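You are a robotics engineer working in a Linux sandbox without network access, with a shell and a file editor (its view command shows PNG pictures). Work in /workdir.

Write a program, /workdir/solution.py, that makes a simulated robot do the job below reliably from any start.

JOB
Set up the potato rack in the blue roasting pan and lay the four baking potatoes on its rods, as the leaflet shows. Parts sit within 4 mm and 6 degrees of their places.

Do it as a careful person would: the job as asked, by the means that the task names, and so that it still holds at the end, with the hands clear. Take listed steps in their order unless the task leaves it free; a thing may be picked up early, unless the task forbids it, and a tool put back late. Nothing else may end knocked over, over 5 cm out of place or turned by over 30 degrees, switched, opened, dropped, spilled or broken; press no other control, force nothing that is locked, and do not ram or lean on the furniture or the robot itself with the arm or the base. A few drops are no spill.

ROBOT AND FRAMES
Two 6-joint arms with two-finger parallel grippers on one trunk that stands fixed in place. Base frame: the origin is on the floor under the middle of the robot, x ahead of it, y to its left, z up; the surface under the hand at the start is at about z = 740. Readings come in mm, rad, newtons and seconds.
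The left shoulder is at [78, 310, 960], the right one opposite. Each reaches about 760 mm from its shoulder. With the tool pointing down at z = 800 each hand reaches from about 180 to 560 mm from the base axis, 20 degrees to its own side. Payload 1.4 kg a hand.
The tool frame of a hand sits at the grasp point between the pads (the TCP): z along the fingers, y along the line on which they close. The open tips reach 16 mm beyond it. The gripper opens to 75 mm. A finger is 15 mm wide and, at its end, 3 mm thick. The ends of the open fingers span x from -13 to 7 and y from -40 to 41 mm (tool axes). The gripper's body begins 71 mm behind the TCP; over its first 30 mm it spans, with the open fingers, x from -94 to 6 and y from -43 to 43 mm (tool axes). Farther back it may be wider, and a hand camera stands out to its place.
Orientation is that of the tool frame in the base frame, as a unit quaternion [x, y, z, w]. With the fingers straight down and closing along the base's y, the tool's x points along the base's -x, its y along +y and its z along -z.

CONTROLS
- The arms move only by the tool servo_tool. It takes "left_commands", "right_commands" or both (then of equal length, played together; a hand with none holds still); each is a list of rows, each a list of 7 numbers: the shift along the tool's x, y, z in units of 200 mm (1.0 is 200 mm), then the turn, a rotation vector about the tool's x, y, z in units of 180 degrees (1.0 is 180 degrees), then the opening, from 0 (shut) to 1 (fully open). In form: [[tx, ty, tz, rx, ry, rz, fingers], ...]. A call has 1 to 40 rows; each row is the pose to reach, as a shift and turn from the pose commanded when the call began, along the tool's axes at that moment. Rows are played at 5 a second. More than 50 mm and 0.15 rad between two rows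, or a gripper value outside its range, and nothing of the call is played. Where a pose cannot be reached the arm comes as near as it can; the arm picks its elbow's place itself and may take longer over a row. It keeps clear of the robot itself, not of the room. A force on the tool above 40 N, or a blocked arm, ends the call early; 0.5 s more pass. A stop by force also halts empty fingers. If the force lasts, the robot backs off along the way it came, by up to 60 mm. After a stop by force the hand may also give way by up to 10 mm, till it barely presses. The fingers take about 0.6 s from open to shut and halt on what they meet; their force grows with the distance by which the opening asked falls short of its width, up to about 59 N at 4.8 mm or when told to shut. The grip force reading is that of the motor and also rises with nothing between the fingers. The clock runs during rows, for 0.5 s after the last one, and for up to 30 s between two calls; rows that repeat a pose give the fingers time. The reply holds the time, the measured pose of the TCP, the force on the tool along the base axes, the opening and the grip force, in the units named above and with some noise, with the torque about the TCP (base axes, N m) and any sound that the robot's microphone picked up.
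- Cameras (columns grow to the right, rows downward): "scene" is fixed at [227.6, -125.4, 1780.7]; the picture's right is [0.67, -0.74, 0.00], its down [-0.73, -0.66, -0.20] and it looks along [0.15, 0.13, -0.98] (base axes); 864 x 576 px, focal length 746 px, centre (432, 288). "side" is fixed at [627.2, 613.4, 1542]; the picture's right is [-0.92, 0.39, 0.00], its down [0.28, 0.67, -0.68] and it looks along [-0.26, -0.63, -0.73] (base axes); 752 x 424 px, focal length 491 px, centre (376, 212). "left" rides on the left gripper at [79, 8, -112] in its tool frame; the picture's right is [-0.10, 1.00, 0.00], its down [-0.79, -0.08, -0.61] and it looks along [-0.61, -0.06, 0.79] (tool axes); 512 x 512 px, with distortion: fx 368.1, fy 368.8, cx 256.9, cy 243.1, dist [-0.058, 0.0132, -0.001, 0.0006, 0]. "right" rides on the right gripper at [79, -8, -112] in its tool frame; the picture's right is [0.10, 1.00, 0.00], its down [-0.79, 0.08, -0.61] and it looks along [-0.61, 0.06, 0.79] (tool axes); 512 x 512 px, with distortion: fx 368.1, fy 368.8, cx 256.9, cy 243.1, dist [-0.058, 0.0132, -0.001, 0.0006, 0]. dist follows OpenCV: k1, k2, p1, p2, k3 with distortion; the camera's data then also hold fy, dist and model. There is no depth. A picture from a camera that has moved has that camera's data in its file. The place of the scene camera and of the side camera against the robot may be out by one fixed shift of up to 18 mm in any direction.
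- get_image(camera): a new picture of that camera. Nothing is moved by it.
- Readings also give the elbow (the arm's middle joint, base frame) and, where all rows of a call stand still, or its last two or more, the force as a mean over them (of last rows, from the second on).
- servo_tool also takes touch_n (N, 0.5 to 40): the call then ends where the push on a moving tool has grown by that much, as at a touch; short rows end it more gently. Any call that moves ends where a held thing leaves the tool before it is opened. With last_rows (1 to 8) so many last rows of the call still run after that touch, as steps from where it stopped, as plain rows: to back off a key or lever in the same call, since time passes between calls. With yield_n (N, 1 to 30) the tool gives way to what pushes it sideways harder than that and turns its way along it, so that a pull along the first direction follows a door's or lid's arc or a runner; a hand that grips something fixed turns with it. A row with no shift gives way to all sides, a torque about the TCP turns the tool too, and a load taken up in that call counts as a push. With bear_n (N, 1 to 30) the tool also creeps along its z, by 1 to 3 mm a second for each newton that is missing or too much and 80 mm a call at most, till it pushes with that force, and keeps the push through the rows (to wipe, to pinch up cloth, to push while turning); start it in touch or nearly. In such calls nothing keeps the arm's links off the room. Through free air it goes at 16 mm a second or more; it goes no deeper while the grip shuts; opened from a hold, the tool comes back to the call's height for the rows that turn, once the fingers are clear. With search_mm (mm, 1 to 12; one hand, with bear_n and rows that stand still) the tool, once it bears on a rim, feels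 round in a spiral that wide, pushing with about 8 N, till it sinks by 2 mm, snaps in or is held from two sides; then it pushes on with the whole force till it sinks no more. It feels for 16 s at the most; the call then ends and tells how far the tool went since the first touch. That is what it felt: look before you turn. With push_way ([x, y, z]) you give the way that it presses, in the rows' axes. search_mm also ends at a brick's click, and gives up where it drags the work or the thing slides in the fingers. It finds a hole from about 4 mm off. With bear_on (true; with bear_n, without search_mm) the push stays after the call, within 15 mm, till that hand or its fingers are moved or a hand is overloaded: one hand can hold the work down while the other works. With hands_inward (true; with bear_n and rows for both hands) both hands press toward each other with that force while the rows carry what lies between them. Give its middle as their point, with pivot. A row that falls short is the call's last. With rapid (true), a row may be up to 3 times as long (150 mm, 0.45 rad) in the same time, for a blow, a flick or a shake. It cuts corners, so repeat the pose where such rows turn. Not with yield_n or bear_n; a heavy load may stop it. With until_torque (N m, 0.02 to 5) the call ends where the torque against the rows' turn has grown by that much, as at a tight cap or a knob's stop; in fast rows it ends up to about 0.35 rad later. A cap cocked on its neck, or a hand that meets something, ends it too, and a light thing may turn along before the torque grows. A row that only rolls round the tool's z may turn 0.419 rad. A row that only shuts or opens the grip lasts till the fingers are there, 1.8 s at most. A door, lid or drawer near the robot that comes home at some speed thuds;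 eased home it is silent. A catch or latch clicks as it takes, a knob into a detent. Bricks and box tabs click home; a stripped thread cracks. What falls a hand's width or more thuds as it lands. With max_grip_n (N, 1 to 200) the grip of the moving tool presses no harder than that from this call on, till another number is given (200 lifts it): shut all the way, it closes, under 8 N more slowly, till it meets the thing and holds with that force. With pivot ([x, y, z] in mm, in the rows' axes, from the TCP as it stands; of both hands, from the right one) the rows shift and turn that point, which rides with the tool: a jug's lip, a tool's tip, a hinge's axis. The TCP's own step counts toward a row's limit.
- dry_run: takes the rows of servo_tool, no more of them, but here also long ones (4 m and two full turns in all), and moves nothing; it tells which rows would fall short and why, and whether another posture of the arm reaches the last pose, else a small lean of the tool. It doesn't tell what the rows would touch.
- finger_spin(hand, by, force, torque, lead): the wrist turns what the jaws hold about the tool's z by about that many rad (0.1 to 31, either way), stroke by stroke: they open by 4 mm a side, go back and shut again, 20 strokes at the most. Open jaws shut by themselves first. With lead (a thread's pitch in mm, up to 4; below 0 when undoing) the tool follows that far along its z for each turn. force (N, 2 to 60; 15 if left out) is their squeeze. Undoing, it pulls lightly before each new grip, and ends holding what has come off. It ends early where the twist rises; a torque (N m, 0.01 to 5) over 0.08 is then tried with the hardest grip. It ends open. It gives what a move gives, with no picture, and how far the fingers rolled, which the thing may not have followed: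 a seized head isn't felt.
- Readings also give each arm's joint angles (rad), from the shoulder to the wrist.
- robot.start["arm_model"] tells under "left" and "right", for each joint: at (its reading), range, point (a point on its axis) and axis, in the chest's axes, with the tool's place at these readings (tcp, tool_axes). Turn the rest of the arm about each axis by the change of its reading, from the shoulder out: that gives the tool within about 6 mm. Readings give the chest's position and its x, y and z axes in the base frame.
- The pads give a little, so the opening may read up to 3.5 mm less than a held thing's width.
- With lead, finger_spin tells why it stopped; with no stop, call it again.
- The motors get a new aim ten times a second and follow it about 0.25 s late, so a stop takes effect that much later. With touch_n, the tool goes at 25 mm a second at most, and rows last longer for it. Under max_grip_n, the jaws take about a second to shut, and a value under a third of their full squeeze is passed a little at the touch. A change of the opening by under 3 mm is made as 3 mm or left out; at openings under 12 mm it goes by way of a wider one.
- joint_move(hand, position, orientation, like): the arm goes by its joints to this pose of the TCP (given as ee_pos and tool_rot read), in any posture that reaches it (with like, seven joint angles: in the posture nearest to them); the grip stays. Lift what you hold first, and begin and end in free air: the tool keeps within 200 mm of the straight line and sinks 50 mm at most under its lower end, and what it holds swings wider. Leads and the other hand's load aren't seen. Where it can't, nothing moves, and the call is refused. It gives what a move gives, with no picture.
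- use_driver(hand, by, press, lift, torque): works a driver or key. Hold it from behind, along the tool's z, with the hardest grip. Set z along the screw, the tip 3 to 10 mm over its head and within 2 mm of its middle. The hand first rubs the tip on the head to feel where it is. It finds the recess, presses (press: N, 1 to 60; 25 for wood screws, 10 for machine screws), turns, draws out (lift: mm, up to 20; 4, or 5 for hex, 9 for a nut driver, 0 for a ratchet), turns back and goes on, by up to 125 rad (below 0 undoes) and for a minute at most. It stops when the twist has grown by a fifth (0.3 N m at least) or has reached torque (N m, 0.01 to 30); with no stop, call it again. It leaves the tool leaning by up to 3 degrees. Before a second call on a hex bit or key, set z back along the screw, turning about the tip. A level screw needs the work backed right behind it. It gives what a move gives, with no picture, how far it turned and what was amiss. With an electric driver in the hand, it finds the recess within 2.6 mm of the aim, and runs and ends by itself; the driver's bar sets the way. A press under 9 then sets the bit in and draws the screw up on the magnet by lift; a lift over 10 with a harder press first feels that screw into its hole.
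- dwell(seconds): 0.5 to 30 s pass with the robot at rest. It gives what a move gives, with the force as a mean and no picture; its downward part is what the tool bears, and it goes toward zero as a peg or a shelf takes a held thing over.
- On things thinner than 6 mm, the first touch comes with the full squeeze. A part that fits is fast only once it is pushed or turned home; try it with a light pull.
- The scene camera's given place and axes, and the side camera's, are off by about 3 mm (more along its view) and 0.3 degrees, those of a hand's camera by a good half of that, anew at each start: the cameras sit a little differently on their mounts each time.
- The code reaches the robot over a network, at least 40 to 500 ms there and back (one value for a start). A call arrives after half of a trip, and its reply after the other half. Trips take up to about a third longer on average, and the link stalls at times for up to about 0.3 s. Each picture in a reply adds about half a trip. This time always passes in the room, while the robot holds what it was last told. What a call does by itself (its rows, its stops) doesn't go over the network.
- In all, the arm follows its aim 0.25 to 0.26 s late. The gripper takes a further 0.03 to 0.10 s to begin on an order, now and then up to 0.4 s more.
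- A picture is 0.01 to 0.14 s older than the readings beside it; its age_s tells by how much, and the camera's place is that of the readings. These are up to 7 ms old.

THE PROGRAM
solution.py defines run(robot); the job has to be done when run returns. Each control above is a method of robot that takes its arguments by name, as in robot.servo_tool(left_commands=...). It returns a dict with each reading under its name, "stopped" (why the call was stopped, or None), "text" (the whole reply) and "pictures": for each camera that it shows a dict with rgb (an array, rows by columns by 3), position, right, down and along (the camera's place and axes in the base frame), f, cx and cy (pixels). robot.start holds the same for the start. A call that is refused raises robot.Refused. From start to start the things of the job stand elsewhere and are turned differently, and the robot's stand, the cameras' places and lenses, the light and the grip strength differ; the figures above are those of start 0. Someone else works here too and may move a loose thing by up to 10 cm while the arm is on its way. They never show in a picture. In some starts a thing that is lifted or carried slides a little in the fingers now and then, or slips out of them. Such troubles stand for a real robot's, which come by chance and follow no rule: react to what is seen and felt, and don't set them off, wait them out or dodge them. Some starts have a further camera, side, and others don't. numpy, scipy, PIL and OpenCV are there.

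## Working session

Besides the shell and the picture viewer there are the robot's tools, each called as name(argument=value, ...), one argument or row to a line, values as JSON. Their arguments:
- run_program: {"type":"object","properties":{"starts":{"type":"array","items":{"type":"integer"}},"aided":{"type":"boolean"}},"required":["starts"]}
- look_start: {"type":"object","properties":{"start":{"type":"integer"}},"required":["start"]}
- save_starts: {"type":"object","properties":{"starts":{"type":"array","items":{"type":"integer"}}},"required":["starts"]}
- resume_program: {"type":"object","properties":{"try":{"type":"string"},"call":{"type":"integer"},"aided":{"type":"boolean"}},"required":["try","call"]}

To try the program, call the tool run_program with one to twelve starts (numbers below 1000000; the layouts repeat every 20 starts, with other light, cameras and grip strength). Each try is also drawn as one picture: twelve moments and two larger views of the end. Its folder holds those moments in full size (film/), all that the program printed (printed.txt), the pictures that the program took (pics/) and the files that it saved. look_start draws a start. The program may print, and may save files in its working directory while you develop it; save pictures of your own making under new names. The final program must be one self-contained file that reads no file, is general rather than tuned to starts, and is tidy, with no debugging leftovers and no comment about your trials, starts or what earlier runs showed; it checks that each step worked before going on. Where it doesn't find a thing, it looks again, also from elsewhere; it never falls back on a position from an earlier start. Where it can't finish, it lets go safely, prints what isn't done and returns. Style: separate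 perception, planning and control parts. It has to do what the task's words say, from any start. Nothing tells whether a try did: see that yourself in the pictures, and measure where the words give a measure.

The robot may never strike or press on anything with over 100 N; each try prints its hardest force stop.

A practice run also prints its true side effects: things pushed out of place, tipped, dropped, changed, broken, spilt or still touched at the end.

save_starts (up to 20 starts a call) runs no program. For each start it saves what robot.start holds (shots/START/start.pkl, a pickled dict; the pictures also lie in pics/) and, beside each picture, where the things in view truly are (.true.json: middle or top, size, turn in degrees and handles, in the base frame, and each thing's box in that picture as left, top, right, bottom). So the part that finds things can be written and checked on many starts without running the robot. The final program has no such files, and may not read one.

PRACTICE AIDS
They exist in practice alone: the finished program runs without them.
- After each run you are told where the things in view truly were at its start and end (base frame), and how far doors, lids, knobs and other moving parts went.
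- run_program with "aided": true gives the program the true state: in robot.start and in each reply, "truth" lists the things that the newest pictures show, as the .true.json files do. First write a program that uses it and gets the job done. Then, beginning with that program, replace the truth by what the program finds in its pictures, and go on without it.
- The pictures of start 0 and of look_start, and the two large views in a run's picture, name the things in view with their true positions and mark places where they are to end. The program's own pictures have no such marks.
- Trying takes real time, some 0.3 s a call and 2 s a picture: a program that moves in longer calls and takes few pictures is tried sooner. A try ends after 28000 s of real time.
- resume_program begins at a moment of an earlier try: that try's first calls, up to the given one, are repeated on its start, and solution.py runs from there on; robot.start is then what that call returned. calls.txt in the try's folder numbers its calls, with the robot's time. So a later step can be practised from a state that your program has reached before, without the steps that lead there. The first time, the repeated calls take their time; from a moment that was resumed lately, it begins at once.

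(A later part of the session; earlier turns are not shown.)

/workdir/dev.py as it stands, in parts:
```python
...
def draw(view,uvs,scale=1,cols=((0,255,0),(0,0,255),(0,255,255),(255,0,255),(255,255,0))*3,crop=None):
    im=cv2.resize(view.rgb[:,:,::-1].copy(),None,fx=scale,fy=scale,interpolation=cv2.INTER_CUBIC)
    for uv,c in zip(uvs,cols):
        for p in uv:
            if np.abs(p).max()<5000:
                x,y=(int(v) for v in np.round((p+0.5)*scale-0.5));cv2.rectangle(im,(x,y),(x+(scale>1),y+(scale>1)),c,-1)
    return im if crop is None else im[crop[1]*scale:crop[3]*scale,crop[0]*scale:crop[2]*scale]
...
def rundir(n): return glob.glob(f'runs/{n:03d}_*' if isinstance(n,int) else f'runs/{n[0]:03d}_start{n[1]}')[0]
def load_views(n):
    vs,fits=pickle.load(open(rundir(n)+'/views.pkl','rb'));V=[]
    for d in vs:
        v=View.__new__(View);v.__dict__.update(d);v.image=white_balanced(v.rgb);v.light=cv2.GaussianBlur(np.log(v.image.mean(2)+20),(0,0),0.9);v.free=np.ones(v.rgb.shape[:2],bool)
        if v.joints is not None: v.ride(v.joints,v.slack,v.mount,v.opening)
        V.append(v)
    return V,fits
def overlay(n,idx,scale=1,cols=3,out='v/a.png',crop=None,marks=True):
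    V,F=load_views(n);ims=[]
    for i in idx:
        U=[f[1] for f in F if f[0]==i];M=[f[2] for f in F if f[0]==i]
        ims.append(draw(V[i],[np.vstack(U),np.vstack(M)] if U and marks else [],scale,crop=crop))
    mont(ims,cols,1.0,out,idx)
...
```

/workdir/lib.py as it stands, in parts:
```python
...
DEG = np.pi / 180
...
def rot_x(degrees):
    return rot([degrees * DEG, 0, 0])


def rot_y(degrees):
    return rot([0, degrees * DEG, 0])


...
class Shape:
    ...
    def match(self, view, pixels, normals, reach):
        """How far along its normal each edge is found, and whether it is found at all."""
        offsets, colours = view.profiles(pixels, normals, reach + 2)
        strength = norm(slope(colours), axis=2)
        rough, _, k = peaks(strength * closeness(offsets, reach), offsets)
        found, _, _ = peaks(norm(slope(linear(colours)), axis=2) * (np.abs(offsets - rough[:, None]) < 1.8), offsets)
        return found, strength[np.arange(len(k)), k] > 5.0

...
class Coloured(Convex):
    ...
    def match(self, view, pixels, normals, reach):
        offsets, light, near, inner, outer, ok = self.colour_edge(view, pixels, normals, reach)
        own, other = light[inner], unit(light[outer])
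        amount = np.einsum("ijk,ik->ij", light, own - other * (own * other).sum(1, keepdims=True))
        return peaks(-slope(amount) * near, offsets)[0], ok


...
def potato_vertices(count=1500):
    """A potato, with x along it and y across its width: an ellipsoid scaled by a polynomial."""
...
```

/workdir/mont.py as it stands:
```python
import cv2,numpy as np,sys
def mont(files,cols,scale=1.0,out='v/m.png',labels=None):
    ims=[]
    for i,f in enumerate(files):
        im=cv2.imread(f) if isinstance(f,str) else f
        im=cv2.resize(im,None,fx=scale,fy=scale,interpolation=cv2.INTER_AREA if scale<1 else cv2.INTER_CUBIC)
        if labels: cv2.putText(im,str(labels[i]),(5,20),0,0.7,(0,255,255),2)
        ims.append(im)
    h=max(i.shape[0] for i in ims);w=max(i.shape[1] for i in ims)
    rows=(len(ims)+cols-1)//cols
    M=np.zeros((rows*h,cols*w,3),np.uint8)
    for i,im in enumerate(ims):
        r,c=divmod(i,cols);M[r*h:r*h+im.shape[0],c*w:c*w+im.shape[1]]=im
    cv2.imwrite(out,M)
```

```bash
cd /workdir && python3 -c "
from dev import *
overlay((22,32),[71,72,77,78,83,84],1,3,marks=False)
M,F=pickle.load(open(rundir((22,32))+'/moves.pkl','rb'))
for n,kw,r in M[-32:]: print(n,r['time'],r['right_ee_pos'],r['right_contact_force'],r['right_ft_torque'],r['right_gripper_width'])
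"; grep -v "^   fit" runs/022_start32/log.txt | grep -A14 MOVE | cut -c1-200; cat runs/022_start32/printed.txt
```

```text
353 579.9 [618.2, -119.9, 820.0] [0.6, 1.5, 3.3] [0.08, -0.1, -0.01] 51.3
354 581.1 [617.3, -120.8, 819.5] [-3.1, 0.5, 4.2] [0.03, -0.09, 0.01] 51.3
356 583.1 [617.5, -119.8, 820.3] [2.0, 0.8, 3.3] [0.02, -0.08, 0.03] 51.3
357 584.4 [617.1, -121.4, 819.4] [-5.3, -0.4, 4.7] [-0.03, -0.1, 0.01] 51.3
358 585.7 [617.3, -121.6, 819.8] [-4.1, 0.5, 2.4] [0.05, -0.07, 0.04] 51.3
359 586.9 [617.3, -121.7, 819.8] [-3.5, -0.2, 3.2] [0.04, -0.1, 0.03] 51.3
360 588.2 [611.5, -125.6, 812.9] [-3.4, 0.2, 1.8] [0.01, 0.0, 0.02] 51.3
361 589.4 [611.5, -125.1, 813.0] [-2.6, 0.3, 1.6] [-0.02, 0.0, -0.05] 51.3
363 591.3 [612.7, -126.0, 813.1] [1.0, 0.1, 0.0] [0.05, 0.03, 0.01] 51.3
364 592.5 [615.9, -125.5, 812.3] [3.4, -0.3, 0.6] [0.06, 0.04, -0.01] 51.3
365 593.8 [615.3, -125.9, 812.2] [-0.6, -0.3, 0.3] [0.0, 0.03, -0.06] 51.3
366 595.1 [616.2, -125.8, 812.1] [4.3, 0.4, 0.0] [0.01, 0.02, -0.01] 51.3
367 596.4 [615.5, -126.0, 812.0] [0.7, 0.9, -0.1] [0.02, 0.04, -0.02] 51.3
368 597.6 [615.1, -123.3, 812.2] [2.1, 0.5, 1.0] [0.08, 0.04, -0.03] 51.3
370 599.5 [614.8, -123.2, 812.6] [4.3, 0.1, 0.1] [0.08, 0.07, 0.01] 51.3
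371 600.7 [614.8, -122.8, 812.6] [0.6, 0.1, 0.5] [0.11, 0.01, 0.02] 51.3
372 602.0 [615.1, -123.4, 812.7] [4.9, -0.7, -0.1] [0.02, 0.03, -0.01] 51.3
373 603.4 [615.2, -123.9, 812.5] [2.0, 0.0, -0.3] [0.04, 0.0, -0.02] 51.3
374 604.6 [615.2, -124.0, 812.5] [3.1, 0.1, -0.4] [0.06, 0.01, -0.02] 51.3
375 605.8 [615.3, -124.6, 813.1] [4.7, 0.0, -0.2] [0.0, 0.06, -0.04] 51.3
377 607.7 [614.3, -122.8, 813.0] [0.0, 0.4, 0.1] [0.06, -0.01, -0.02] 51.3
378 609.0 [613.1, -124.2, 813.2] [-4.3, 0.4, -0.5] [0.0, -0.05, 0.02] 51.3
379 610.2 [612.8, -124.2, 813.1] [1.3, -0.1, 0.9] [-0.05, 0.01, -0.03] 51.3
380 611.4 [612.9, -124.3, 813.0] [-0.7, -0.1, 0.3] [-0.03, 0.04, 0.03] 51.3
381 612.6 [612.9, -124.3, 813.0] [-0.5, -0.6, 0.5] [-0.02, 0.01, 0.01] 51.3
382 613.9 [614.4, -123.7, 812.7] [1.0, 0.6, 0.4] [0.01, 0.05, 0.0] 51.3
383 615.1 [612.9, -127.9, 807.8] [-0.1, 0.3, 1.9] [0.03, -0.02, 0.03] 57.5
384 616.3 [609.1, -131.8, 800.5] [1.0, 0.5, 0.2] [0.03, -0.01, -0.02] 66.4
386 619.8 [589.2, -170.5, 818.4] [2.3, 1.3, -0.5] [0.04, 0.03, -0.05] 66.4
387 621.4 [589.2, -170.6, 818.4] [2.5, 0.6, -0.7] [-0.02, -0.02, -0.02] 66.4
388 622.9 [590.6, -175.9, 815.3] [4.6, 0.5, 1.2] [0.04, 0.07, 0.0] 50.0
389 627.9 [558.0, -79.0, 887.7] [0.3, -1.3, -1.1] [-0.01, -0.02, 0.05] 0.0
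MOVE right 1 (38, -52) lean (50, -12, 0.25) roll 0
potato seen 55 [ 0.02  5.21  3.58  1.48 -0.26  0.15]
potato seen 56 [-0.16 -0.06 -0.06 -0.24 -0.43  0.01]
potato in hand 57 [-0.24  0.91  0.27 -0.   -0.05  0.91]
potato in hand 58 [ 0.23  0.2  -0.25  2.12  0.22  1.47]
over plate [ 0.56  0.58 -0.97  0.06  0.07  0.48]
potato in hand 59 [-0.15  0.21 -0.07  0.45  0.11  0.23]
rack seen 59 [-0.02 -0.09  0.54  0.05  0.06  0.06]
potato in hand 60 [ 0.18 -0.21  0.14  0.25 -0.16 -0.22]
rack seen 60 [ 0.21 -0.67 -0.12  0.05 -0.21  0.07]
potato in hand 61 [ 0.09 -0.16  0.11 -0.27 -0.06 -0.31]
rack seen 61 [ 0.13 -0.26  0.1  -0.08  0.07 -0.01]
potato in hand 62 [-0.11  0.03 -0.07  0.55  0.02 -0.05]
rack seen 62 [-0.07 -0.27 -0.08 -0.02  0.1  -0.03]
potato in hand 63 [ 0.06 -0.06  0.08 -0.55 -0.12 -0.  ]
TROUBLE a potato isn't where it was laid
```

View /workdir/v/a.png

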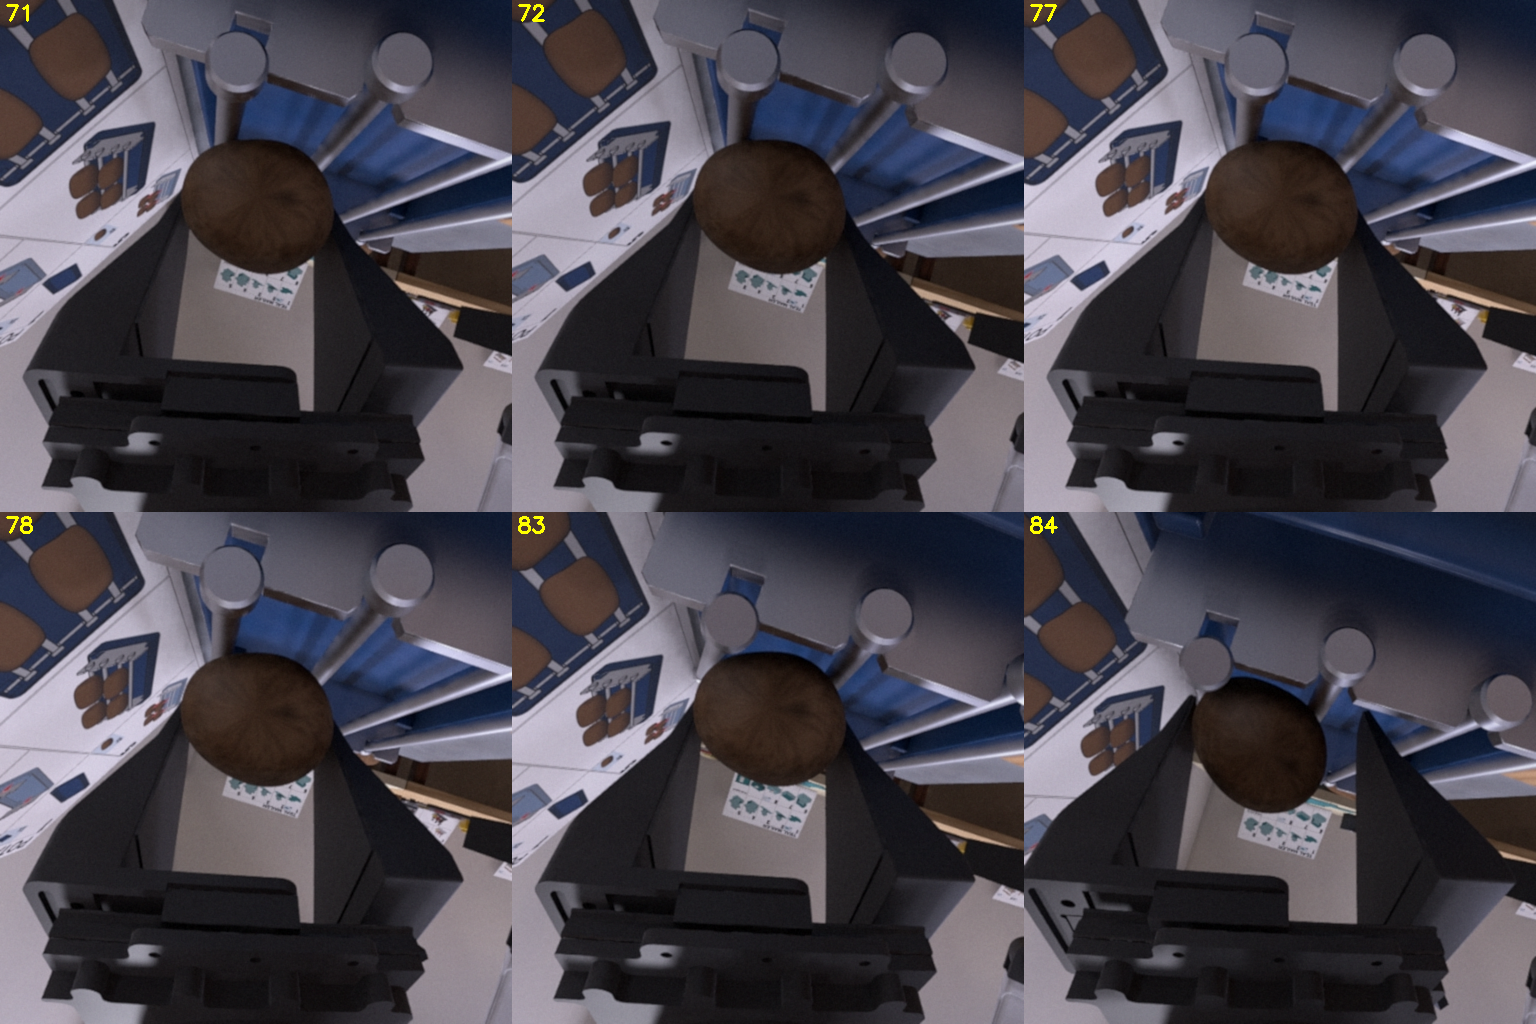

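View /workdir/runs/022_start32/film/10_614s.png

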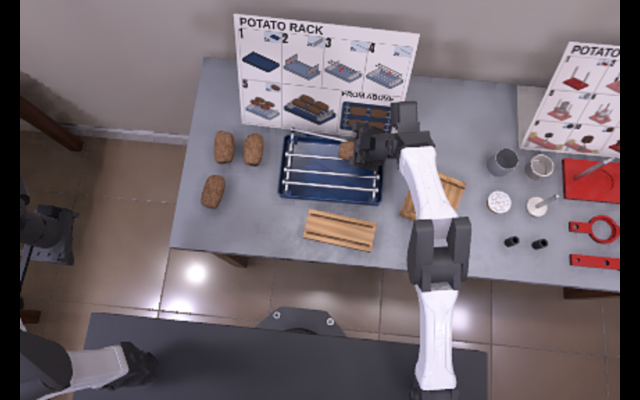

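```bash
cd /workdir && python3 -c "
from dev import *
overlay((22,32),[58,59,60,61,63,65,66,67,69],1,3,marks=False,crop=(0,0,512,340))
T=pickle.load(open(rundir((22,32))+'/truths.pkl','rb'))
last=None
for n,t in T:
    t=t['things'] if isinstance(t,dict) else t
    r=[(np.round(x['centre']).tolist(),x['yaw'],x['tilt']) for x in t if 'rack rod' in x['name'] and x['centre'][0]>600 and abs(x['centre'][1])<150]
    if r!=last and n>200: print(n,r)
    last=r
"; grep -v "^   fit" runs/022_start32/log.txt | grep -E "^(aligned|sunk|left|  sank|MOVE)" | cut -c1-200
```

```text
209 [([635.0, -60.0, 799.0], 88.0, 29)]
212 [([636.0, -60.0, 799.0], 88.0, 30)]
218 [([636.0, -60.0, 799.0], 88.0, 31)]
224 [([636.0, -60.0, 799.0], 88.0, 32)]
225 [([636.0, -60.0, 799.0], 89.0, 32)]
226 [([636.0, -59.0, 799.0], 89.0, 32)]
227 [([636.0, -59.0, 799.0], 88.0, 32)]
228 [([636.0, -60.0, 799.0], 88.0, 33)]
229 [([636.0, -59.0, 799.0], 88.0, 33)]
230 [([636.0, -60.0, 799.0], 88.0, 33)]
239 [([636.0, -59.0, 799.0], 88.0, 33)]
241 [([636.0, -60.0, 799.0], 88.0, 33)]
242 [([636.0, -59.0, 799.0], 88.0, 33)]
247 [([637.0, -59.0, 799.0], 88.0, 33)]
264 [([638.0, -59.0, 799.0], 88.0, 33)]
271 [([638.0, -59.0, 799.0], 87.0, 33)]
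280 [([639.0, -59.0, 799.0], 87.0, 33)]
286 [([640.0, -59.0, 799.0], 87.0, 33)]
289 [([640.0, -59.0, 799.0], 86.0, 33)]
295 [([641.0, -59.0, 799.0], 86.0, 33)]
296 [([641.0, -58.0, 799.0], 86.0, 33)]
300 [([641.0, -59.0, 799.0], 86.0, 33)]
302 [([641.0, -58.0, 799.0], 86.0, 33)]
303 [([641.0, -59.0, 799.0], 86.0, 33)]
313 [([642.0, -59.0, 799.0], 86.0, 33)]
325 [([642.0, -59.0, 799.0], 85.0, 33)]
328 [([643.0, -59.0, 799.0], 85.0, 33)]
341 [([643.0, -58.0, 799.0], 85.0, 33)]
342 [([644.0, -59.0, 799.0], 85.0, 33)]
354 [([644.0, -60.0, 799.0], 85.0, 33)]
357 [([644.0, -61.0, 799.0], 85.0, 33)]
363 [([657.0, -61.0, 777.0], 78.0, 37)]
365 [([657.0, -61.0, 777.0], 78.0, 36)]
386 [([657.0, -64.0, 776.0], 78.0, 35)]
388 [([657.0, -64.0, 777.0], 77.0, 34)]
389 [([657.0, -64.0, 776.0], 77.0, 44)]
aligned 0 [ 2.68  0.95 64.71  0.46 -5.24 -0.06] ('TRUE', [0.0, -109.0, 70.0], 0, 5)
aligned 1 [ 2.3   0.97 64.14  0.44 -5.51  0.01] ('TRUE', [-1.0, -109.0, 70.0], 0, 5)
aligned 1 [ 2.13  1.12 62.6   0.32 -5.11  0.21] ('TRUE', [-1.0, -109.0, 68.0], 1, 5)
left [-0.46 -0.43 -0.77  0.38  0.09 -0.03] ('TRUE', [0.0, -111.0, 30.0], 0, 0)
aligned 3 [ 1.95 -1.55 61.75 -0.53 -5.15  0.03] ('TRUE', [-3.0, 109.0, 66.0], 1, 5)
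left [-1.28 -0.22 -0.51 -0.56  0.1  -0.24] ('TRUE', [-2.0, 110.0, 30.0], 0, 0)
aligned 1 -4 [ 0.47 -6.06 20.97 -1.97 -0.64  0.03] ('TRUE', [-17.0, 1.0, 67.0], 1, 15)
  sank 21.0 19.0 0.0
sunk [-0.88  0.52  1.12 -0.88  0.43  1.6 ] ('TRUE', [-23.0, -1.0, 48.0], 0, 13)
left ('TRUE', [-22.0, -1.0, 48.0], 1, 9)
aligned 0 0 [ 0.88 -5.55 20.52 -2.   -0.8  -0.06] ('TRUE', [-50.0, 1.0, 67.0], 0, 11)
  sank 20.5 18.3 0.0
sunk [0.18 0.56 1.02 0.18 0.52 1.29] ('TRUE', [-56.0, 0.0, 48.0], 0, 9)
left ('TRUE', [-56.0, 0.0, 48.0], 0, 9)
aligned 0 -22 [ 1.71 -4.47 22.59 -1.97 -0.43 -0.22] ('TRUE', [59.0, 3.0, 69.0], 0, 33)
  sank 22.6 8.0 0.0
  sank 14.6 0.1 2.0
  sank 14.5 -0.1 5.0
sunk [ 2.39 -3.12 15.61  2.33 -7.03 12.07] ('TRUE', [60.0, 4.0, 61.0], 0, 33)
left ('TRUE', [60.0, 3.0, 59.0], -1, 28)
aligned 0 -14 [ 0.54 -2.6  19.05 -1.33 -0.36 -0.3 ] ('TRUE', [24.0, 1.0, 66.0], 0, 25)
  sank 19.0 16.0 0.0
  sank 3.0 1.5 2.0
sunk [ 0.26  0.75  1.35  0.26 -0.16  1.1 ] ('TRUE', [21.0, 1.0, 48.0], 0, 23)
left ('TRUE', [21.0, 1.0, 48.0], 0, 25)
MOVE right 1 (38, -52) lean (50, -12, 0.25) roll 0
aligned 5 52 [-1.3   0.19 -3.75 -0.71  1.17  0.42]
  sank 10.619269401952465 0.2606098537003163
  sank 10.361167646593401 -0.1510652245347046
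sunk [ 2.58 -2.4  10.69 -0.05 -1.76 -0.21]
aligned 5 49 [-1.66  0.55 -3.79 -1.21  1.39 -0.61]
  sank 10.642622376927875 0.6113968684448992
  sank 10.036836410098601 0.022907939053766313
sunk [ 2.32 -2.81 10.19  0.53 -2.34  0.94]
aligned 5 52 [-1.6   0.43 -3.85 -0.09  0.55 -0.25]
  sank 10.708094227318014 0.7165932550482239
  sank 9.996415789202644 -0.589970733703467
sunk [ 2.69 -2.41 10.77 -0.48 -1.98  0.64]
aligned 5 54 [ 3.86  0.29  5.53  1.01 -0.65  0.78]
sunk [-3.88 -0.6   1.47 -1.16  0.63 -0.79]
```

View /workdir/v/a.png

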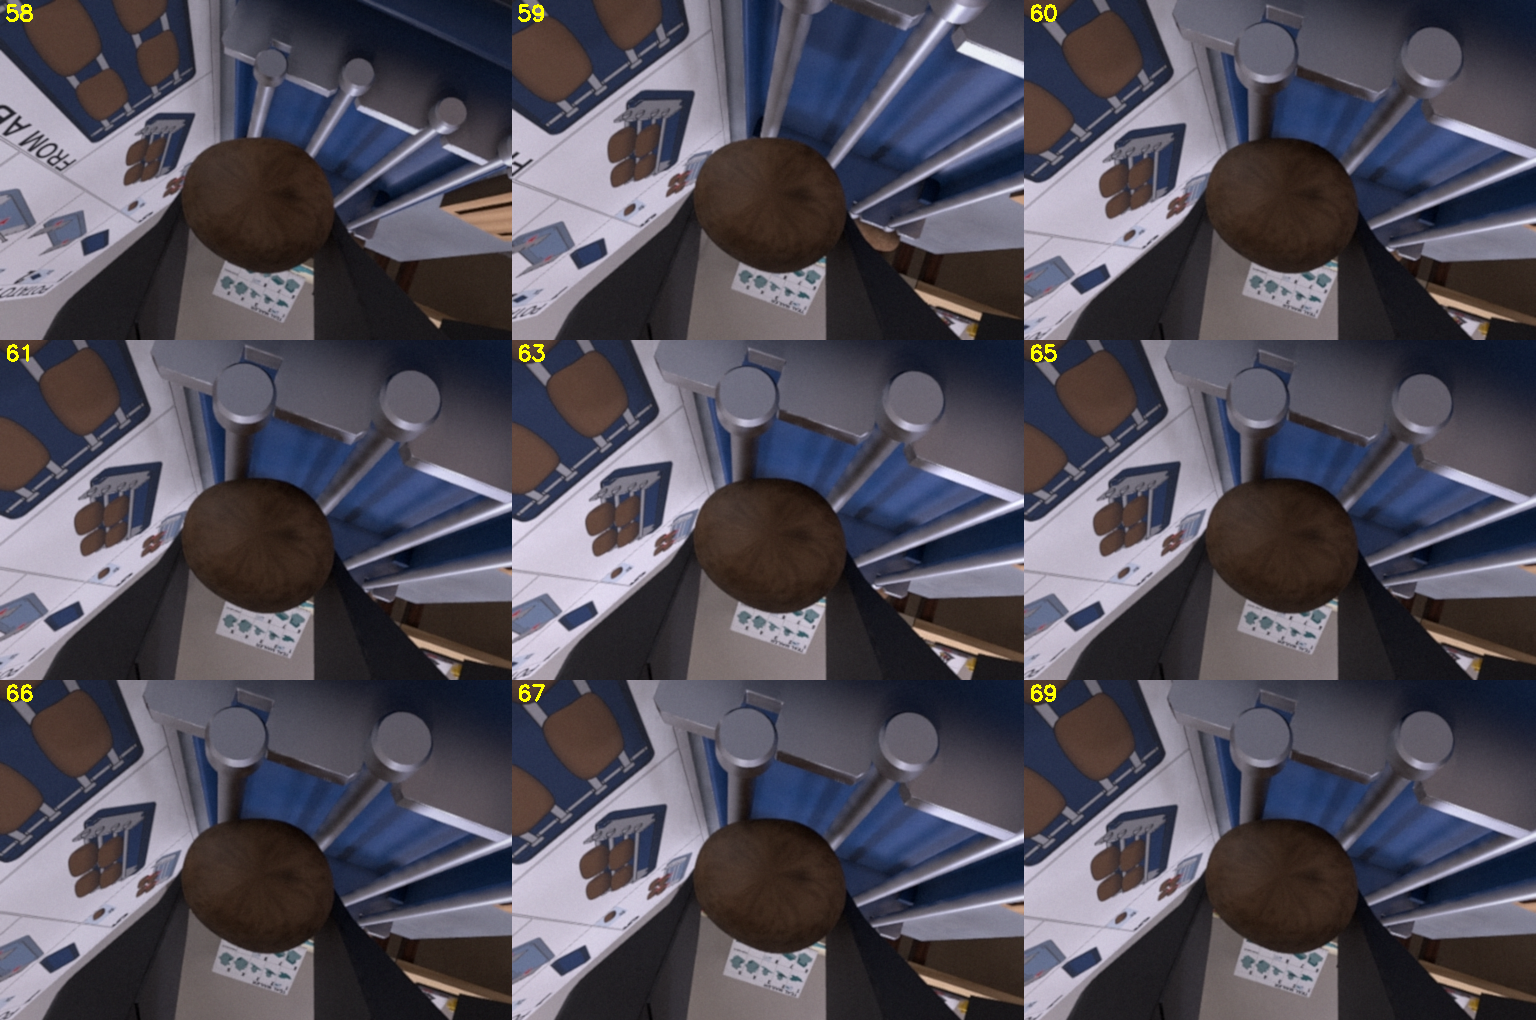

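```bash
cd /workdir && cat > j1.py <<'EOF'
import glob,re,sys,numpy as np
rows=[]
for d in sorted(x for r in sys.argv[1:] for x in glob.glob('runs/%03d_*'%int(r))):
    if not glob.glob(d+'/log.txt'): continue
    for l in open(d+'/log.txt'):
        if l.startswith('laid') and 'TRUE' in l:
            a=re.findall(r'\[(.*?)\]',l);r=np.array(a[0].split(),float);p=np.array(a[1].split(),float);t=np.array(a[2].split(','),float)
            y,tl=map(int,l.strip()[:-1].split(',')[-2:]);rows.append(np.r_[r,p,t,y,tl])
R=np.array(rows);np.set_printoptions(precision=1,suppress=True,linewidth=150)
R=R[R[:,10]<15]
from scipy.optimize import least_squares
f=lambda p:np.hypot(p[0]*(R[:,0]-p[1]),p[2]*(R[:,1]-p[3]))-R[:,10]
s=least_squares(f,[1,0,1,1.3],loss='soft_l1');print(len(R),s.x.round(2),np.std(f(s.x)))
for tl in range(0,9):
    m=R[:,10]==tl
    if m.any(): print(tl,m.sum(),R[m,:2].mean(0),R[m,:2].std(0),np.sort(f(s.x)[m]+tl))
print('yaw',np.mean(R[:,9]-R[:,2]),np.std(R[:,9]-R[:,2]),'pos',(R[:,6:9]-R[:,3:6]).mean(0),(R[:,6:9]-R[:,3:6]).std(0))
EOF
python3 j1.py 21 22; grep -h "^sunk" runs/02[0-2]*/log.txt | grep TRUE | cut -c1-110
```

```text
84 [ 0.9  0.7  0.3 -5.6] 0.4997185784715957
0 1 [-0.4  1.2] [0. 0.] [2.3]
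1 1 [-0.4 -0.2] [0. 0.] [1.9]
2 10 [-0.6 -0.9] [0.6 0.4] [1.5 1.7 1.7 1.7 1.8 1.9 2.  2.2 2.4 2.6]
3 33 [1.6 3.7] [1.2 1.4] [2.5 2.7 2.8 2.8 2.8 2.8 2.8 2.8 2.8 2.9 2.9 2.9 3.  3.  3.  3.  3.1 3.1 3.1 3.1 3.2 3.3 3.4 3.4 3.4 3.5 3.5 3.6 3.6 3.6 3.6 3.7 3.8]
4 22 [3.4 4.3] [0.8 0.5] [3.  3.3 3.4 3.4 3.6 3.7 3.7 3.7 3.8 3.8 3.9 3.9 4.  4.  4.1 4.1 4.2 4.2 4.4 4.4 5.  5.3]
5 5 [2.5 3.8] [3.6 3.1] [4.6 4.6 4.6 5.1 5.2]
6 9 [4.3 4.7] [3.5 2.7] [5.4 5.4 5.5 5.6 5.6 5.7 5.7 5.9 6.5]
7 1 [7.3 5.2] [0. 0.] [7.]
yaw 0.5684523809523809 0.6369318085044955 pos [-0.6  0.2  1.1] [1.1 0.8 0.6]
sunk [-0.98  0.26  2.78 -0.98  0.78  2.47] ('TRUE', [-22.0, 0.4, 49.0], 0, 9)
sunk [-1.95  0.47  1.47 -1.95  0.66  0.48] ('TRUE', [-56.0, -1.0, 48.0], 0, 9)
sunk [-0.43  0.52  1.58 -0.43 -0.24  0.82] ('TRUE', [54.0, 1.1, 48.0], 0, 19)
sunk [-1.47  0.45  1.22 -1.47  0.31  0.32] ('TRUE', [20.0, -0.3, 48.0], 0, 10)
sunk [-0.29 -0.34  1.3  -0.29  0.22  0.14] ('TRUE', [-21.0, -0.4, 48.0], 0, 9)
sunk [-1.46  0.52  1.34 -1.46  0.49 -0.26] ('TRUE', [-55.0, -1.0, 48.0], 0, 9)
sunk [-0.85  0.64  1.33 -0.85 -0.09  0.34] ('TRUE', [55.0, -1.0, 48.0], 0, 27)
sunk [-0.46  0.64  1.16 -0.46  0.39  0.41] ('TRUE', [21.0, -0.6, 48.0], 0, 19)
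sunk [ 0.16  0.49  1.29  0.15  1.17 -0.  ] ('TRUE', [-21.1, 0.9, 48.0], 0, 9)
sunk [-1.51  0.44  1.86 -1.51  0.75  0.74] ('TRUE', [-55.0, -0.9, 48.0], 0, 9)
sunk [-1.52  0.62  1.69 -1.52  0.57  1.33] ('TRUE', [54.1, -1.2, 48.0], 0, 23)
sunk [-1.41  0.54  1.1  -1.42  0.31 -0.29] ('TRUE', [20.1, -1.0, 48.0], 0, 14)
sunk [-0.04  0.43  1.44 -0.04  0.59  0.61] ('TRUE', [-22.0, 1.0, 48.0], 0, 11)
sunk [-0.46  0.51  1.66 -0.46  0.21  2.17] ('TRUE', [-56.0, 1.0, 49.0], 0, 9)
sunk [-0.34  0.53  1.53 -0.35  0.42  0.55] ('TRUE', [54.0, 1.0, 48.0], 0, 31)
sunk [-1.04  0.47  2.35 -1.04  0.28  1.04] ('TRUE', [20.0, 0.0, 49.0], 0, 21)
sunk [0.36 0.14 1.54 0.35 1.03 1.47] ('TRUE', [-22.0, 1.0, 48.0], 0, 22)
sunk [-1.17  0.53  1.36 -1.17  0.76  1.39] ('TRUE', [-56.0, 0.0, 48.0], 0, 13)
sunk [-2.02  1.55  3.58 -2.38  8.31 14.31] ('TRUE', [54.0, 0.0, 48.0], 0, 39)
sunk [-1.32  0.74  2.65 -1.33  1.4   1.6 ] ('TRUE', [20.0, 0.0, 49.0], 0, 31)
sunk [-0.    0.51  1.74 -0.    0.29  1.88] ('TRUE', [-23.0, 0.0, 48.0], 0, 17)
sunk [0.1  0.51 1.57 0.1  0.47 1.6 ] ('TRUE', [-57.0, 1.0, 48.0], 0, 9)
sunk [-0.38  0.82  2.19 -0.38  0.33  1.15] ('TRUE', [54.0, 1.0, 48.0], 0, 35)
sunk [ 0.25 -0.08  1.7   0.25  0.49  1.33] ('TRUE', [20.0, 1.0, 48.0], 0, 27)
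sunk [-1.29  0.32  1.17 -1.3   0.94 -0.51] ('TRUE', [-22.0, -0.4, 48.0], 0, 9)
sunk [-1.24  0.55  1.31 -1.25  1.42 -0.19] ('TRUE', [-56.0, 0.0, 48.0], 0, 9)
sunk [-1.37  0.67  1.35 -1.37  0.4   0.96] ('TRUE', [54.0, -1.1, 48.0], 0, 27)
sunk [-1.2   0.61  1.21 -1.21  0.41  0.2 ] ('TRUE', [21.0, -0.6, 48.0], 0, 19)
sunk [0.26 0.39 1.17 0.25 1.36 1.45] ('TRUE', [-22.1, 0.8, 48.0], 0, 9)
sunk [-0.83  0.45  2.13 -0.83  0.64  1.25] ('TRUE', [-56.1, 0.1, 48.0], 0, 9)
sunk [ 0.29 -3.95 12.92  0.29 -4.12 12.61] ('TRUE', [59.0, 2.1, 59.0], 0, 26)
sunk [ 0.34 -0.57  1.08  0.34  0.02  1.62] ('TRUE', [22.0, 1.2, 48.0], 0, 17)
sunk [-0.94  0.34  1.18 -0.94  0.18  0.64] ('TRUE', [-22.0, -0.6, 48.0], 0, 9)
sunk [-0.97  0.5   1.4  -0.97  0.48  0.67] ('TRUE', [-56.0, -0.0, 48.0], 0, 9)
sunk [-1.21  0.55  1.49 -1.21  0.26  0.57] ('TRUE', [54.0, 0.1, 48.0], 0, 19)
sunk [-0.4   0.51  0.96 -0.4   0.54  0.06] ('TRUE', [20.0, 0.7, 48.0], 0, 11)
sunk [-1.46  0.6   1.49 -1.46  0.37  1.33] ('TRUE', [-22.0, 0.0, 48.0], 0, 21)
sunk [-1.88  0.17  1.59 -1.89  1.47  0.25] ('TRUE', [-56.0, -1.0, 48.0], 0, 13)
sunk [-1.25  0.5   1.31 -1.25  0.54  1.3 ] ('TRUE', [54.0, 0.0, 48.0], 0, 39)
sunk [-0.51  0.84  1.32 -0.51  0.7   0.47] ('TRUE', [20.0, 0.0, 48.0], 0, 31)
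sunk [-2.27  0.59  1.73 -2.27 -0.03  0.64] ('TRUE', [-22.0, -2.0, 49.0], 0, 17)
sunk [-0.63  0.23  1.39 -0.63  1.36  0.65] ('TRUE', [-56.0, 0.0, 48.0], 0, 9)
sunk [-1.8   0.33  1.56 -1.8   0.33  0.55] ('TRUE', [54.0, -1.0, 48.0], 0, 37)
sunk [-1.49  0.54  1.38 -1.49  0.14  0.53] ('TRUE', [20.0, -1.0, 48.0], 0, 28)
sunk [-1.84  0.4   1.09 -1.84  0.73  1.95] ('TRUE', [-23.0, -1.0, 49.0], 0, 11)
sunk [-1.22  0.    1.24 -1.22  0.6   0.34] ('TRUE', [-56.0, -1.0, 48.0], 0, 9)
sunk [-0.21  0.8   1.71 -0.21  0.3   0.43] ('TRUE', [55.0, 1.0, 48.0], 0, 27)
sunk [-1.37  0.57  1.71 -1.37  0.46  1.45] ('TRUE', [21.0, -1.0, 49.0], 0, 17)
sunk [-0.41  0.46  1.8  -0.42 -0.42  1.21] ('TRUE', [-23.0, -0.2, 49.0], 0, 9)
sunk [-1.01  0.47  1.35 -1.01 -0.09  0.94] ('TRUE', [-56.0, -0.0, 48.0], 0, 9)
sunk [-1.01  0.05  1.46 -1.01 -0.25  1.75] ('TRUE', [54.0, -0.9, 48.0], 0, 21)
sunk [-0.15  0.47  2.45 -0.16  0.47  0.83] ('TRUE', [19.0, 0.3, 49.0], 0, 12)
sunk [-0.01  0.5   1.13 -0.01  1.11  1.77] ('TRUE', [-22.1, 0.5, 49.0], 0, 9)
sunk [-1.13  0.45  1.62 -1.13  0.85  0.81] ('TRUE', [-56.1, 0.1, 48.0], 0, 9)
sunk [-0.48 -4.76 13.28 -0.49 -4.17 11.75] ('TRUE', [59.1, 0.1, 59.0], 0, 24)
sunk [-0.91  0.53  1.38 -0.91  1.28  0.15] ('TRUE', [20.1, -0.6, 48.0], 0, 15)
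sunk [-0.88  0.52  1.12 -0.88  0.43  1.6 ] ('TRUE', [-23.0, -1.0, 48.0], 0, 13)
sunk [0.18 0.56 1.02 0.18 0.52 1.29] ('TRUE', [-56.0, 0.0, 48.0], 0, 9)
sunk [ 2.39 -3.12 15.61  2.33 -7.03 12.07] ('TRUE', [60.0, 4.0, 61.0], 0, 33)
sunk [ 0.26  0.75  1.35  0.26 -0.16  1.1 ] ('TRUE', [21.0, 1.0, 48.0], 0, 23)
sunk [ 0.04  0.52  1.14  0.04  0.52 -0.01] ('TRUE', [-21.0, 1.0, 48.0], 0, 9)
sunk [ 0.29  0.58  1.32  0.29 -0.26  1.5 ] ('TRUE', [-55.0, 2.0, 48.0], -1, 9)
sunk [ 0.36 -0.03  1.43  0.36  0.5   1.57] ('TRUE', [55.0, 1.0, 49.0], 0, 19)
sunk [-0.79 -0.21  1.08 -0.79  0.54  0.62] ('TRUE', [21.0, 0.0, 49.0], 0, 11)
sunk [-1.78  0.4   1.01 -1.78  0.76  0.84] ('TRUE', [-22.0, -1.0, 48.0], 0, 12)
sunk [-0.95  0.44  1.57 -0.95  0.32  0.9 ] ('TRUE', [-56.0, 0.0, 48.0], 0, 9)
sunk [-0.76  0.83  1.56 -0.77 -0.31  1.07] ('TRUE', [54.0, 0.0, 48.0], 0, 31)
sunk [ 0.28 -0.12  0.55  0.28  0.7  -0.07] ('TRUE', [20.0, 0.0, 48.0], 0, 21)
```

```bash
cd /workdir && for d in runs/02[0-2]*; do grep -v "^   fit" $d/log.txt | awk -v d=$d '/^aligned/ && /TRUE/ && NF>12 {buf=$0;next} /^  sank/{buf=buf" |"$2" "$3" "$4} /^sunk/ && /TRUE/ {if ($0 ~ /TRUE., \[5[0-9]|TRUE., \[60/) print substr(d,6), buf}' | cut -c1-170; done; python3 - <<'EOF'
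from dev import *
M,F=pickle.load(open(rundir((22,32))+'/moves.pkl','rb'))
for n,kw,r in M:
    if 196<n<212: print(n,r['time'],r['right_ee_pos'],r['right_contact_force'],np.array(r['right_joint angles'])/DEG,len(kw['right_commands']))
EOF
```

```text
020_start16 aligned 0 -10 [ 1.37 -5.13 21.58 -1.76 -0.56 -0.15] ('TRUE', [59.1, 3.0, 67.0], 0, 21) |21.6 19.3 0.0
020_start2 aligned 0 -18 [ 0.31 -4.19 21.26 -1.82 -0.56 -0.23] ('TRUE', [59.0, 1.0, 68.0], 0, 29) |21.3 19.9 0.0
020_start4 aligned 1 -14 [ 0.08 -4.74 20.49 -0.71 -0.36 -0.01] ('TRUE', [60.0, 1.1, 67.0], 0, 24) |20.5 16.4 0.0 |4.1 2.4 2.0
020_start5 aligned 0 -22 [ 0.09 -4.93 21.37 -1.83 -0.5  -0.08] ('TRUE', [60.0, 2.0, 68.0], 0, 33) |21.4 20.6 0.0
020_start9 aligned 0 -30 [ 1.27 -2.6  21.35 -1.26 -0.71  0.22] ('TRUE', [57.0, 3.0, 67.0], 0, 40) |21.4 19.0 0.0
021_start10 aligned 0 -26 [ 0.53 -5.17 23.08 -2.07 -0.27 -0.06] ('TRUE', [59.0, 1.0, 69.0], 0, 37) |23.1 21.2 0.0
021_start2 aligned 0 -18 [-0.   -4.82 22.38 -1.76 -0.67  0.11] ('TRUE', [59.0, 1.0, 69.0], 0, 29) |22.4 19.1 0.0 |3.3 1.2 2.0
021_start24 aligned 0 -16 [ 1.3  -5.54 20.98 -1.48 -0.42  0.13] ('TRUE', [61.0, 2.2, 66.0], 0, 26) |21.0 7.7 0.0 |13.3 0.6 2.0 |12.6 -0.1 5.0
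021_start36 aligned 1 -10 [ 0.38 -5.12 21.09 -1.59 -0.43 -0.07] ('TRUE', [60.0, 2.0, 67.0], 0, 20) |21.1 17.5 0.0 |3.5 2.2 2.0
021_start9 aligned 0 -30 [ 0.58 -3.14 20.47 -1.31 -0.87  0.06] ('TRUE', [57.0, 2.0, 67.0], 0, 40) |20.5 18.8 0.0
022_start21 aligned 2 -28 [ 0.01 -3.35 20.13 -1.72 -0.49  0.02] ('TRUE', [57.0, 1.0, 67.0], 1, 38) |20.1 18.4 0.0
022_start23 aligned 0 -18 [ 1.51 -5.32 19.63 -1.59 -0.85  0.17] ('TRUE', [60.0, 3.0, 66.0], 0, 29) |19.6 17.7 0.0
022_start26 aligned 1 -12 [-0.16 -3.56 20.22 -0.97 -0.61 -0.1 ] ('TRUE', [57.1, 1.0, 67.0], 0, 22) |20.2 18.4 0.0
022_start27 aligned 0 -14 [-0.37 -5.52 19.61 -1.68 -0.33  0.41] ('TRUE', [60.1, 0.2, 66.0], 0, 25) |19.6 7.0 0.0 |12.6 -0.1 2.0 |12.7 0.4 5.0
022_start32 aligned 0 -22 [ 1.71 -4.47 22.59 -1.97 -0.43 -0.22] ('TRUE', [59.0, 3.0, 69.0], 0, 33) |22.6 8.0 0.0 |14.6 0.1 2.0 |14.5 -0.1 5.0
022_start33 aligned 0 -10 [ 1.03 -3.99 18.01 -1.67 -0.52  0.19] ('TRUE', [59.0, 2.0, 65.0], 0, 20) |18.0 14.9 0.0 |3.1 0.7 2.0
022_start34 aligned 0 -22 [ 0.05 -3.89 21.59 -1.72 -0.47 -0.11] ('TRUE', [58.0, 1.0, 68.0], 0, 33) |21.6 19.2 0.0
198 355.1 [448.9, 148.0, 792.5] [0.6, 1.1, 1.2] [ 57.93  66.52   0.    53.23  31.8  134.47  54.49] 2
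199 357.2 [476.3, 140.6, 767.7] [-1.9, -3.9, 0.9] [ 55.    72.19   0.    47.61  30.19 133.1   51.62] 6
201 359.9 [476.1, 144.6, 770.1] [-0.7, -1.3, -0.5] [ 55.41  72.08   0.    47.73  29.11 133.73  51.22] 2
202 362.2 [476.6, 144.2, 769.9] [-2.0, -1.9, -0.2] [ 55.29  72.19   0.    47.73  29.22 133.73  51.28] 7
203 364.2 [476.4, 142.0, 816.6] [-0.2, 0.4, -2.3] [ 55.18  67.38   0.    46.41  35.18 133.73  51.22] 6
205 371.5 [614.1, -185.1, 860.2] [0.0, -0.3, 0.2] [  2.98  55.29   0.    57.41  47.38  45.21 -86.  ] 28
207 374.1 [621.6, -116.1, 845.5] [-2.3, -0.5, -2.1] [  9.8   60.91   0.    51.11  42.97  45.89 -75.52] 5
209 376.3 [617.9, -117.3, 822.6] [1.3, -0.1, 2.0] [  9.8   63.03   0.    51.8   41.88  45.89 -75.29] 4
211 378.3 [618.1, -117.5, 822.9] [1.9, -0.7, 0.1] [  9.8   62.91   0.    51.8   41.88  45.89 -75.8 ] 2grep: runs/022_start25/log.txt: No such file or directory
```

```bash
cd /workdir && cat > r4.py <<'EOF'
from dev import *
import re
def idx(rs):
    L=open(rundir(rs)+'/log.txt').read().split('\n');out=[];last=None
    for l in L:
        m=re.match(r'plate seen (\d+)',l)
        if m: last=int(m.group(1))
        if l.startswith("left ('TRUE"): out.append((last+1,l[14:]))
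    return out
if __name__=='__main__':
    ims=[];lab=[]
    for rs,ks in (((22,32),(0,2,3)),((21,24),(1,2,3)),((22,27),(0,2,3))):
        V,F=load_views(rs);I=idx(rs)
        for k in ks: ims.append(draw(V[I[k][0]],[],1,crop=(0,0,512,340)));lab.append(I[k][1])
    mont(ims,3,1.0,'v/a.png',lab)
EOF
python3 r4.py
```

```text
(no output)
```

View /workdir/v/a.png

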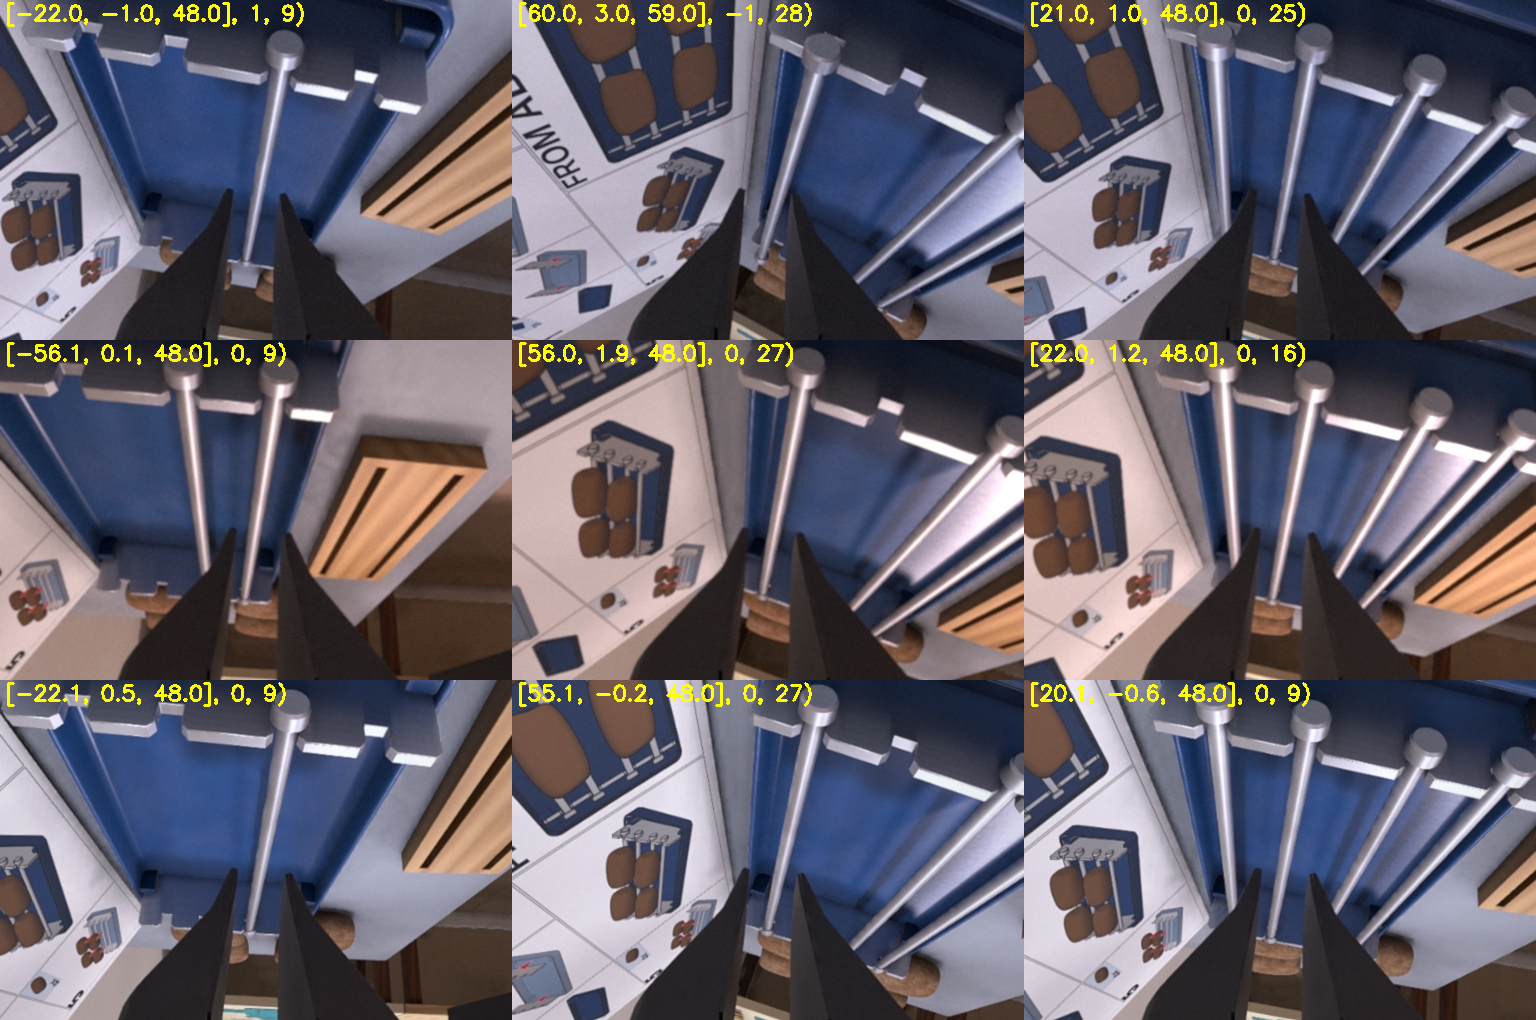

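```bash
cd /workdir && cp -r src src_old2 && python3 - <<'EOF'
from lib import *
from scipy.spatial import ConvexHull
P=potato_vertices(6000);h=ConvexHull(P)
tri=P[h.simplices];vol=np.abs(np.einsum('ij,ij->i',tri[:,0],np.cross(tri[:,1],tri[:,2])))/6
c=(tri.sum(1)/4*vol[:,None]).sum(0)/vol.sum();print('com',c)
for base in (0,180):
    for r in range(-40,41,5):
        hs=[(-( (P-c)@(rot_y(p)@rot_x(base+r)).T)[:,2].min(),p) for p in range(-12,13)]
        print(base,r,'%.2f %d'%min(hs),end=' | ')
    print()
EOF
```

```text
com [-0.23270138  0.27963144 -0.15902076]
0 -40 24.48 3 | 0 -35 24.14 3 | 0 -30 23.70 4 | 0 -25 23.18 3 | 0 -20 22.63 2 | 0 -15 21.97 2 | 0 -10 21.41 1 | 0 -5 21.20 1 | 0 0 20.87 0 | 0 5 21.11 0 | 0 10 21.88 1 | 0 15 22.66 2 | 0 20 23.40 3 | 0 25 24.06 4 | 0 30 24.63 5 | 0 35 25.12 6 | 0 40 25.53 7 | 
180 -40 24.42 0 | 180 -35 23.97 1 | 180 -30 23.49 0 | 180 -25 22.98 1 | 180 -20 22.45 1 | 180 -15 21.91 1 | 180 -10 21.39 1 | 180 -5 21.10 0 | 180 0 21.19 0 | 180 5 21.63 0 | 180 10 22.08 -1 | 180 15 22.58 -1 | 180 20 23.11 -1 | 180 25 23.60 -1 | 180 30 24.04 -2 | 180 35 24.43 -2 | 180 40 24.76 -2 | 
```

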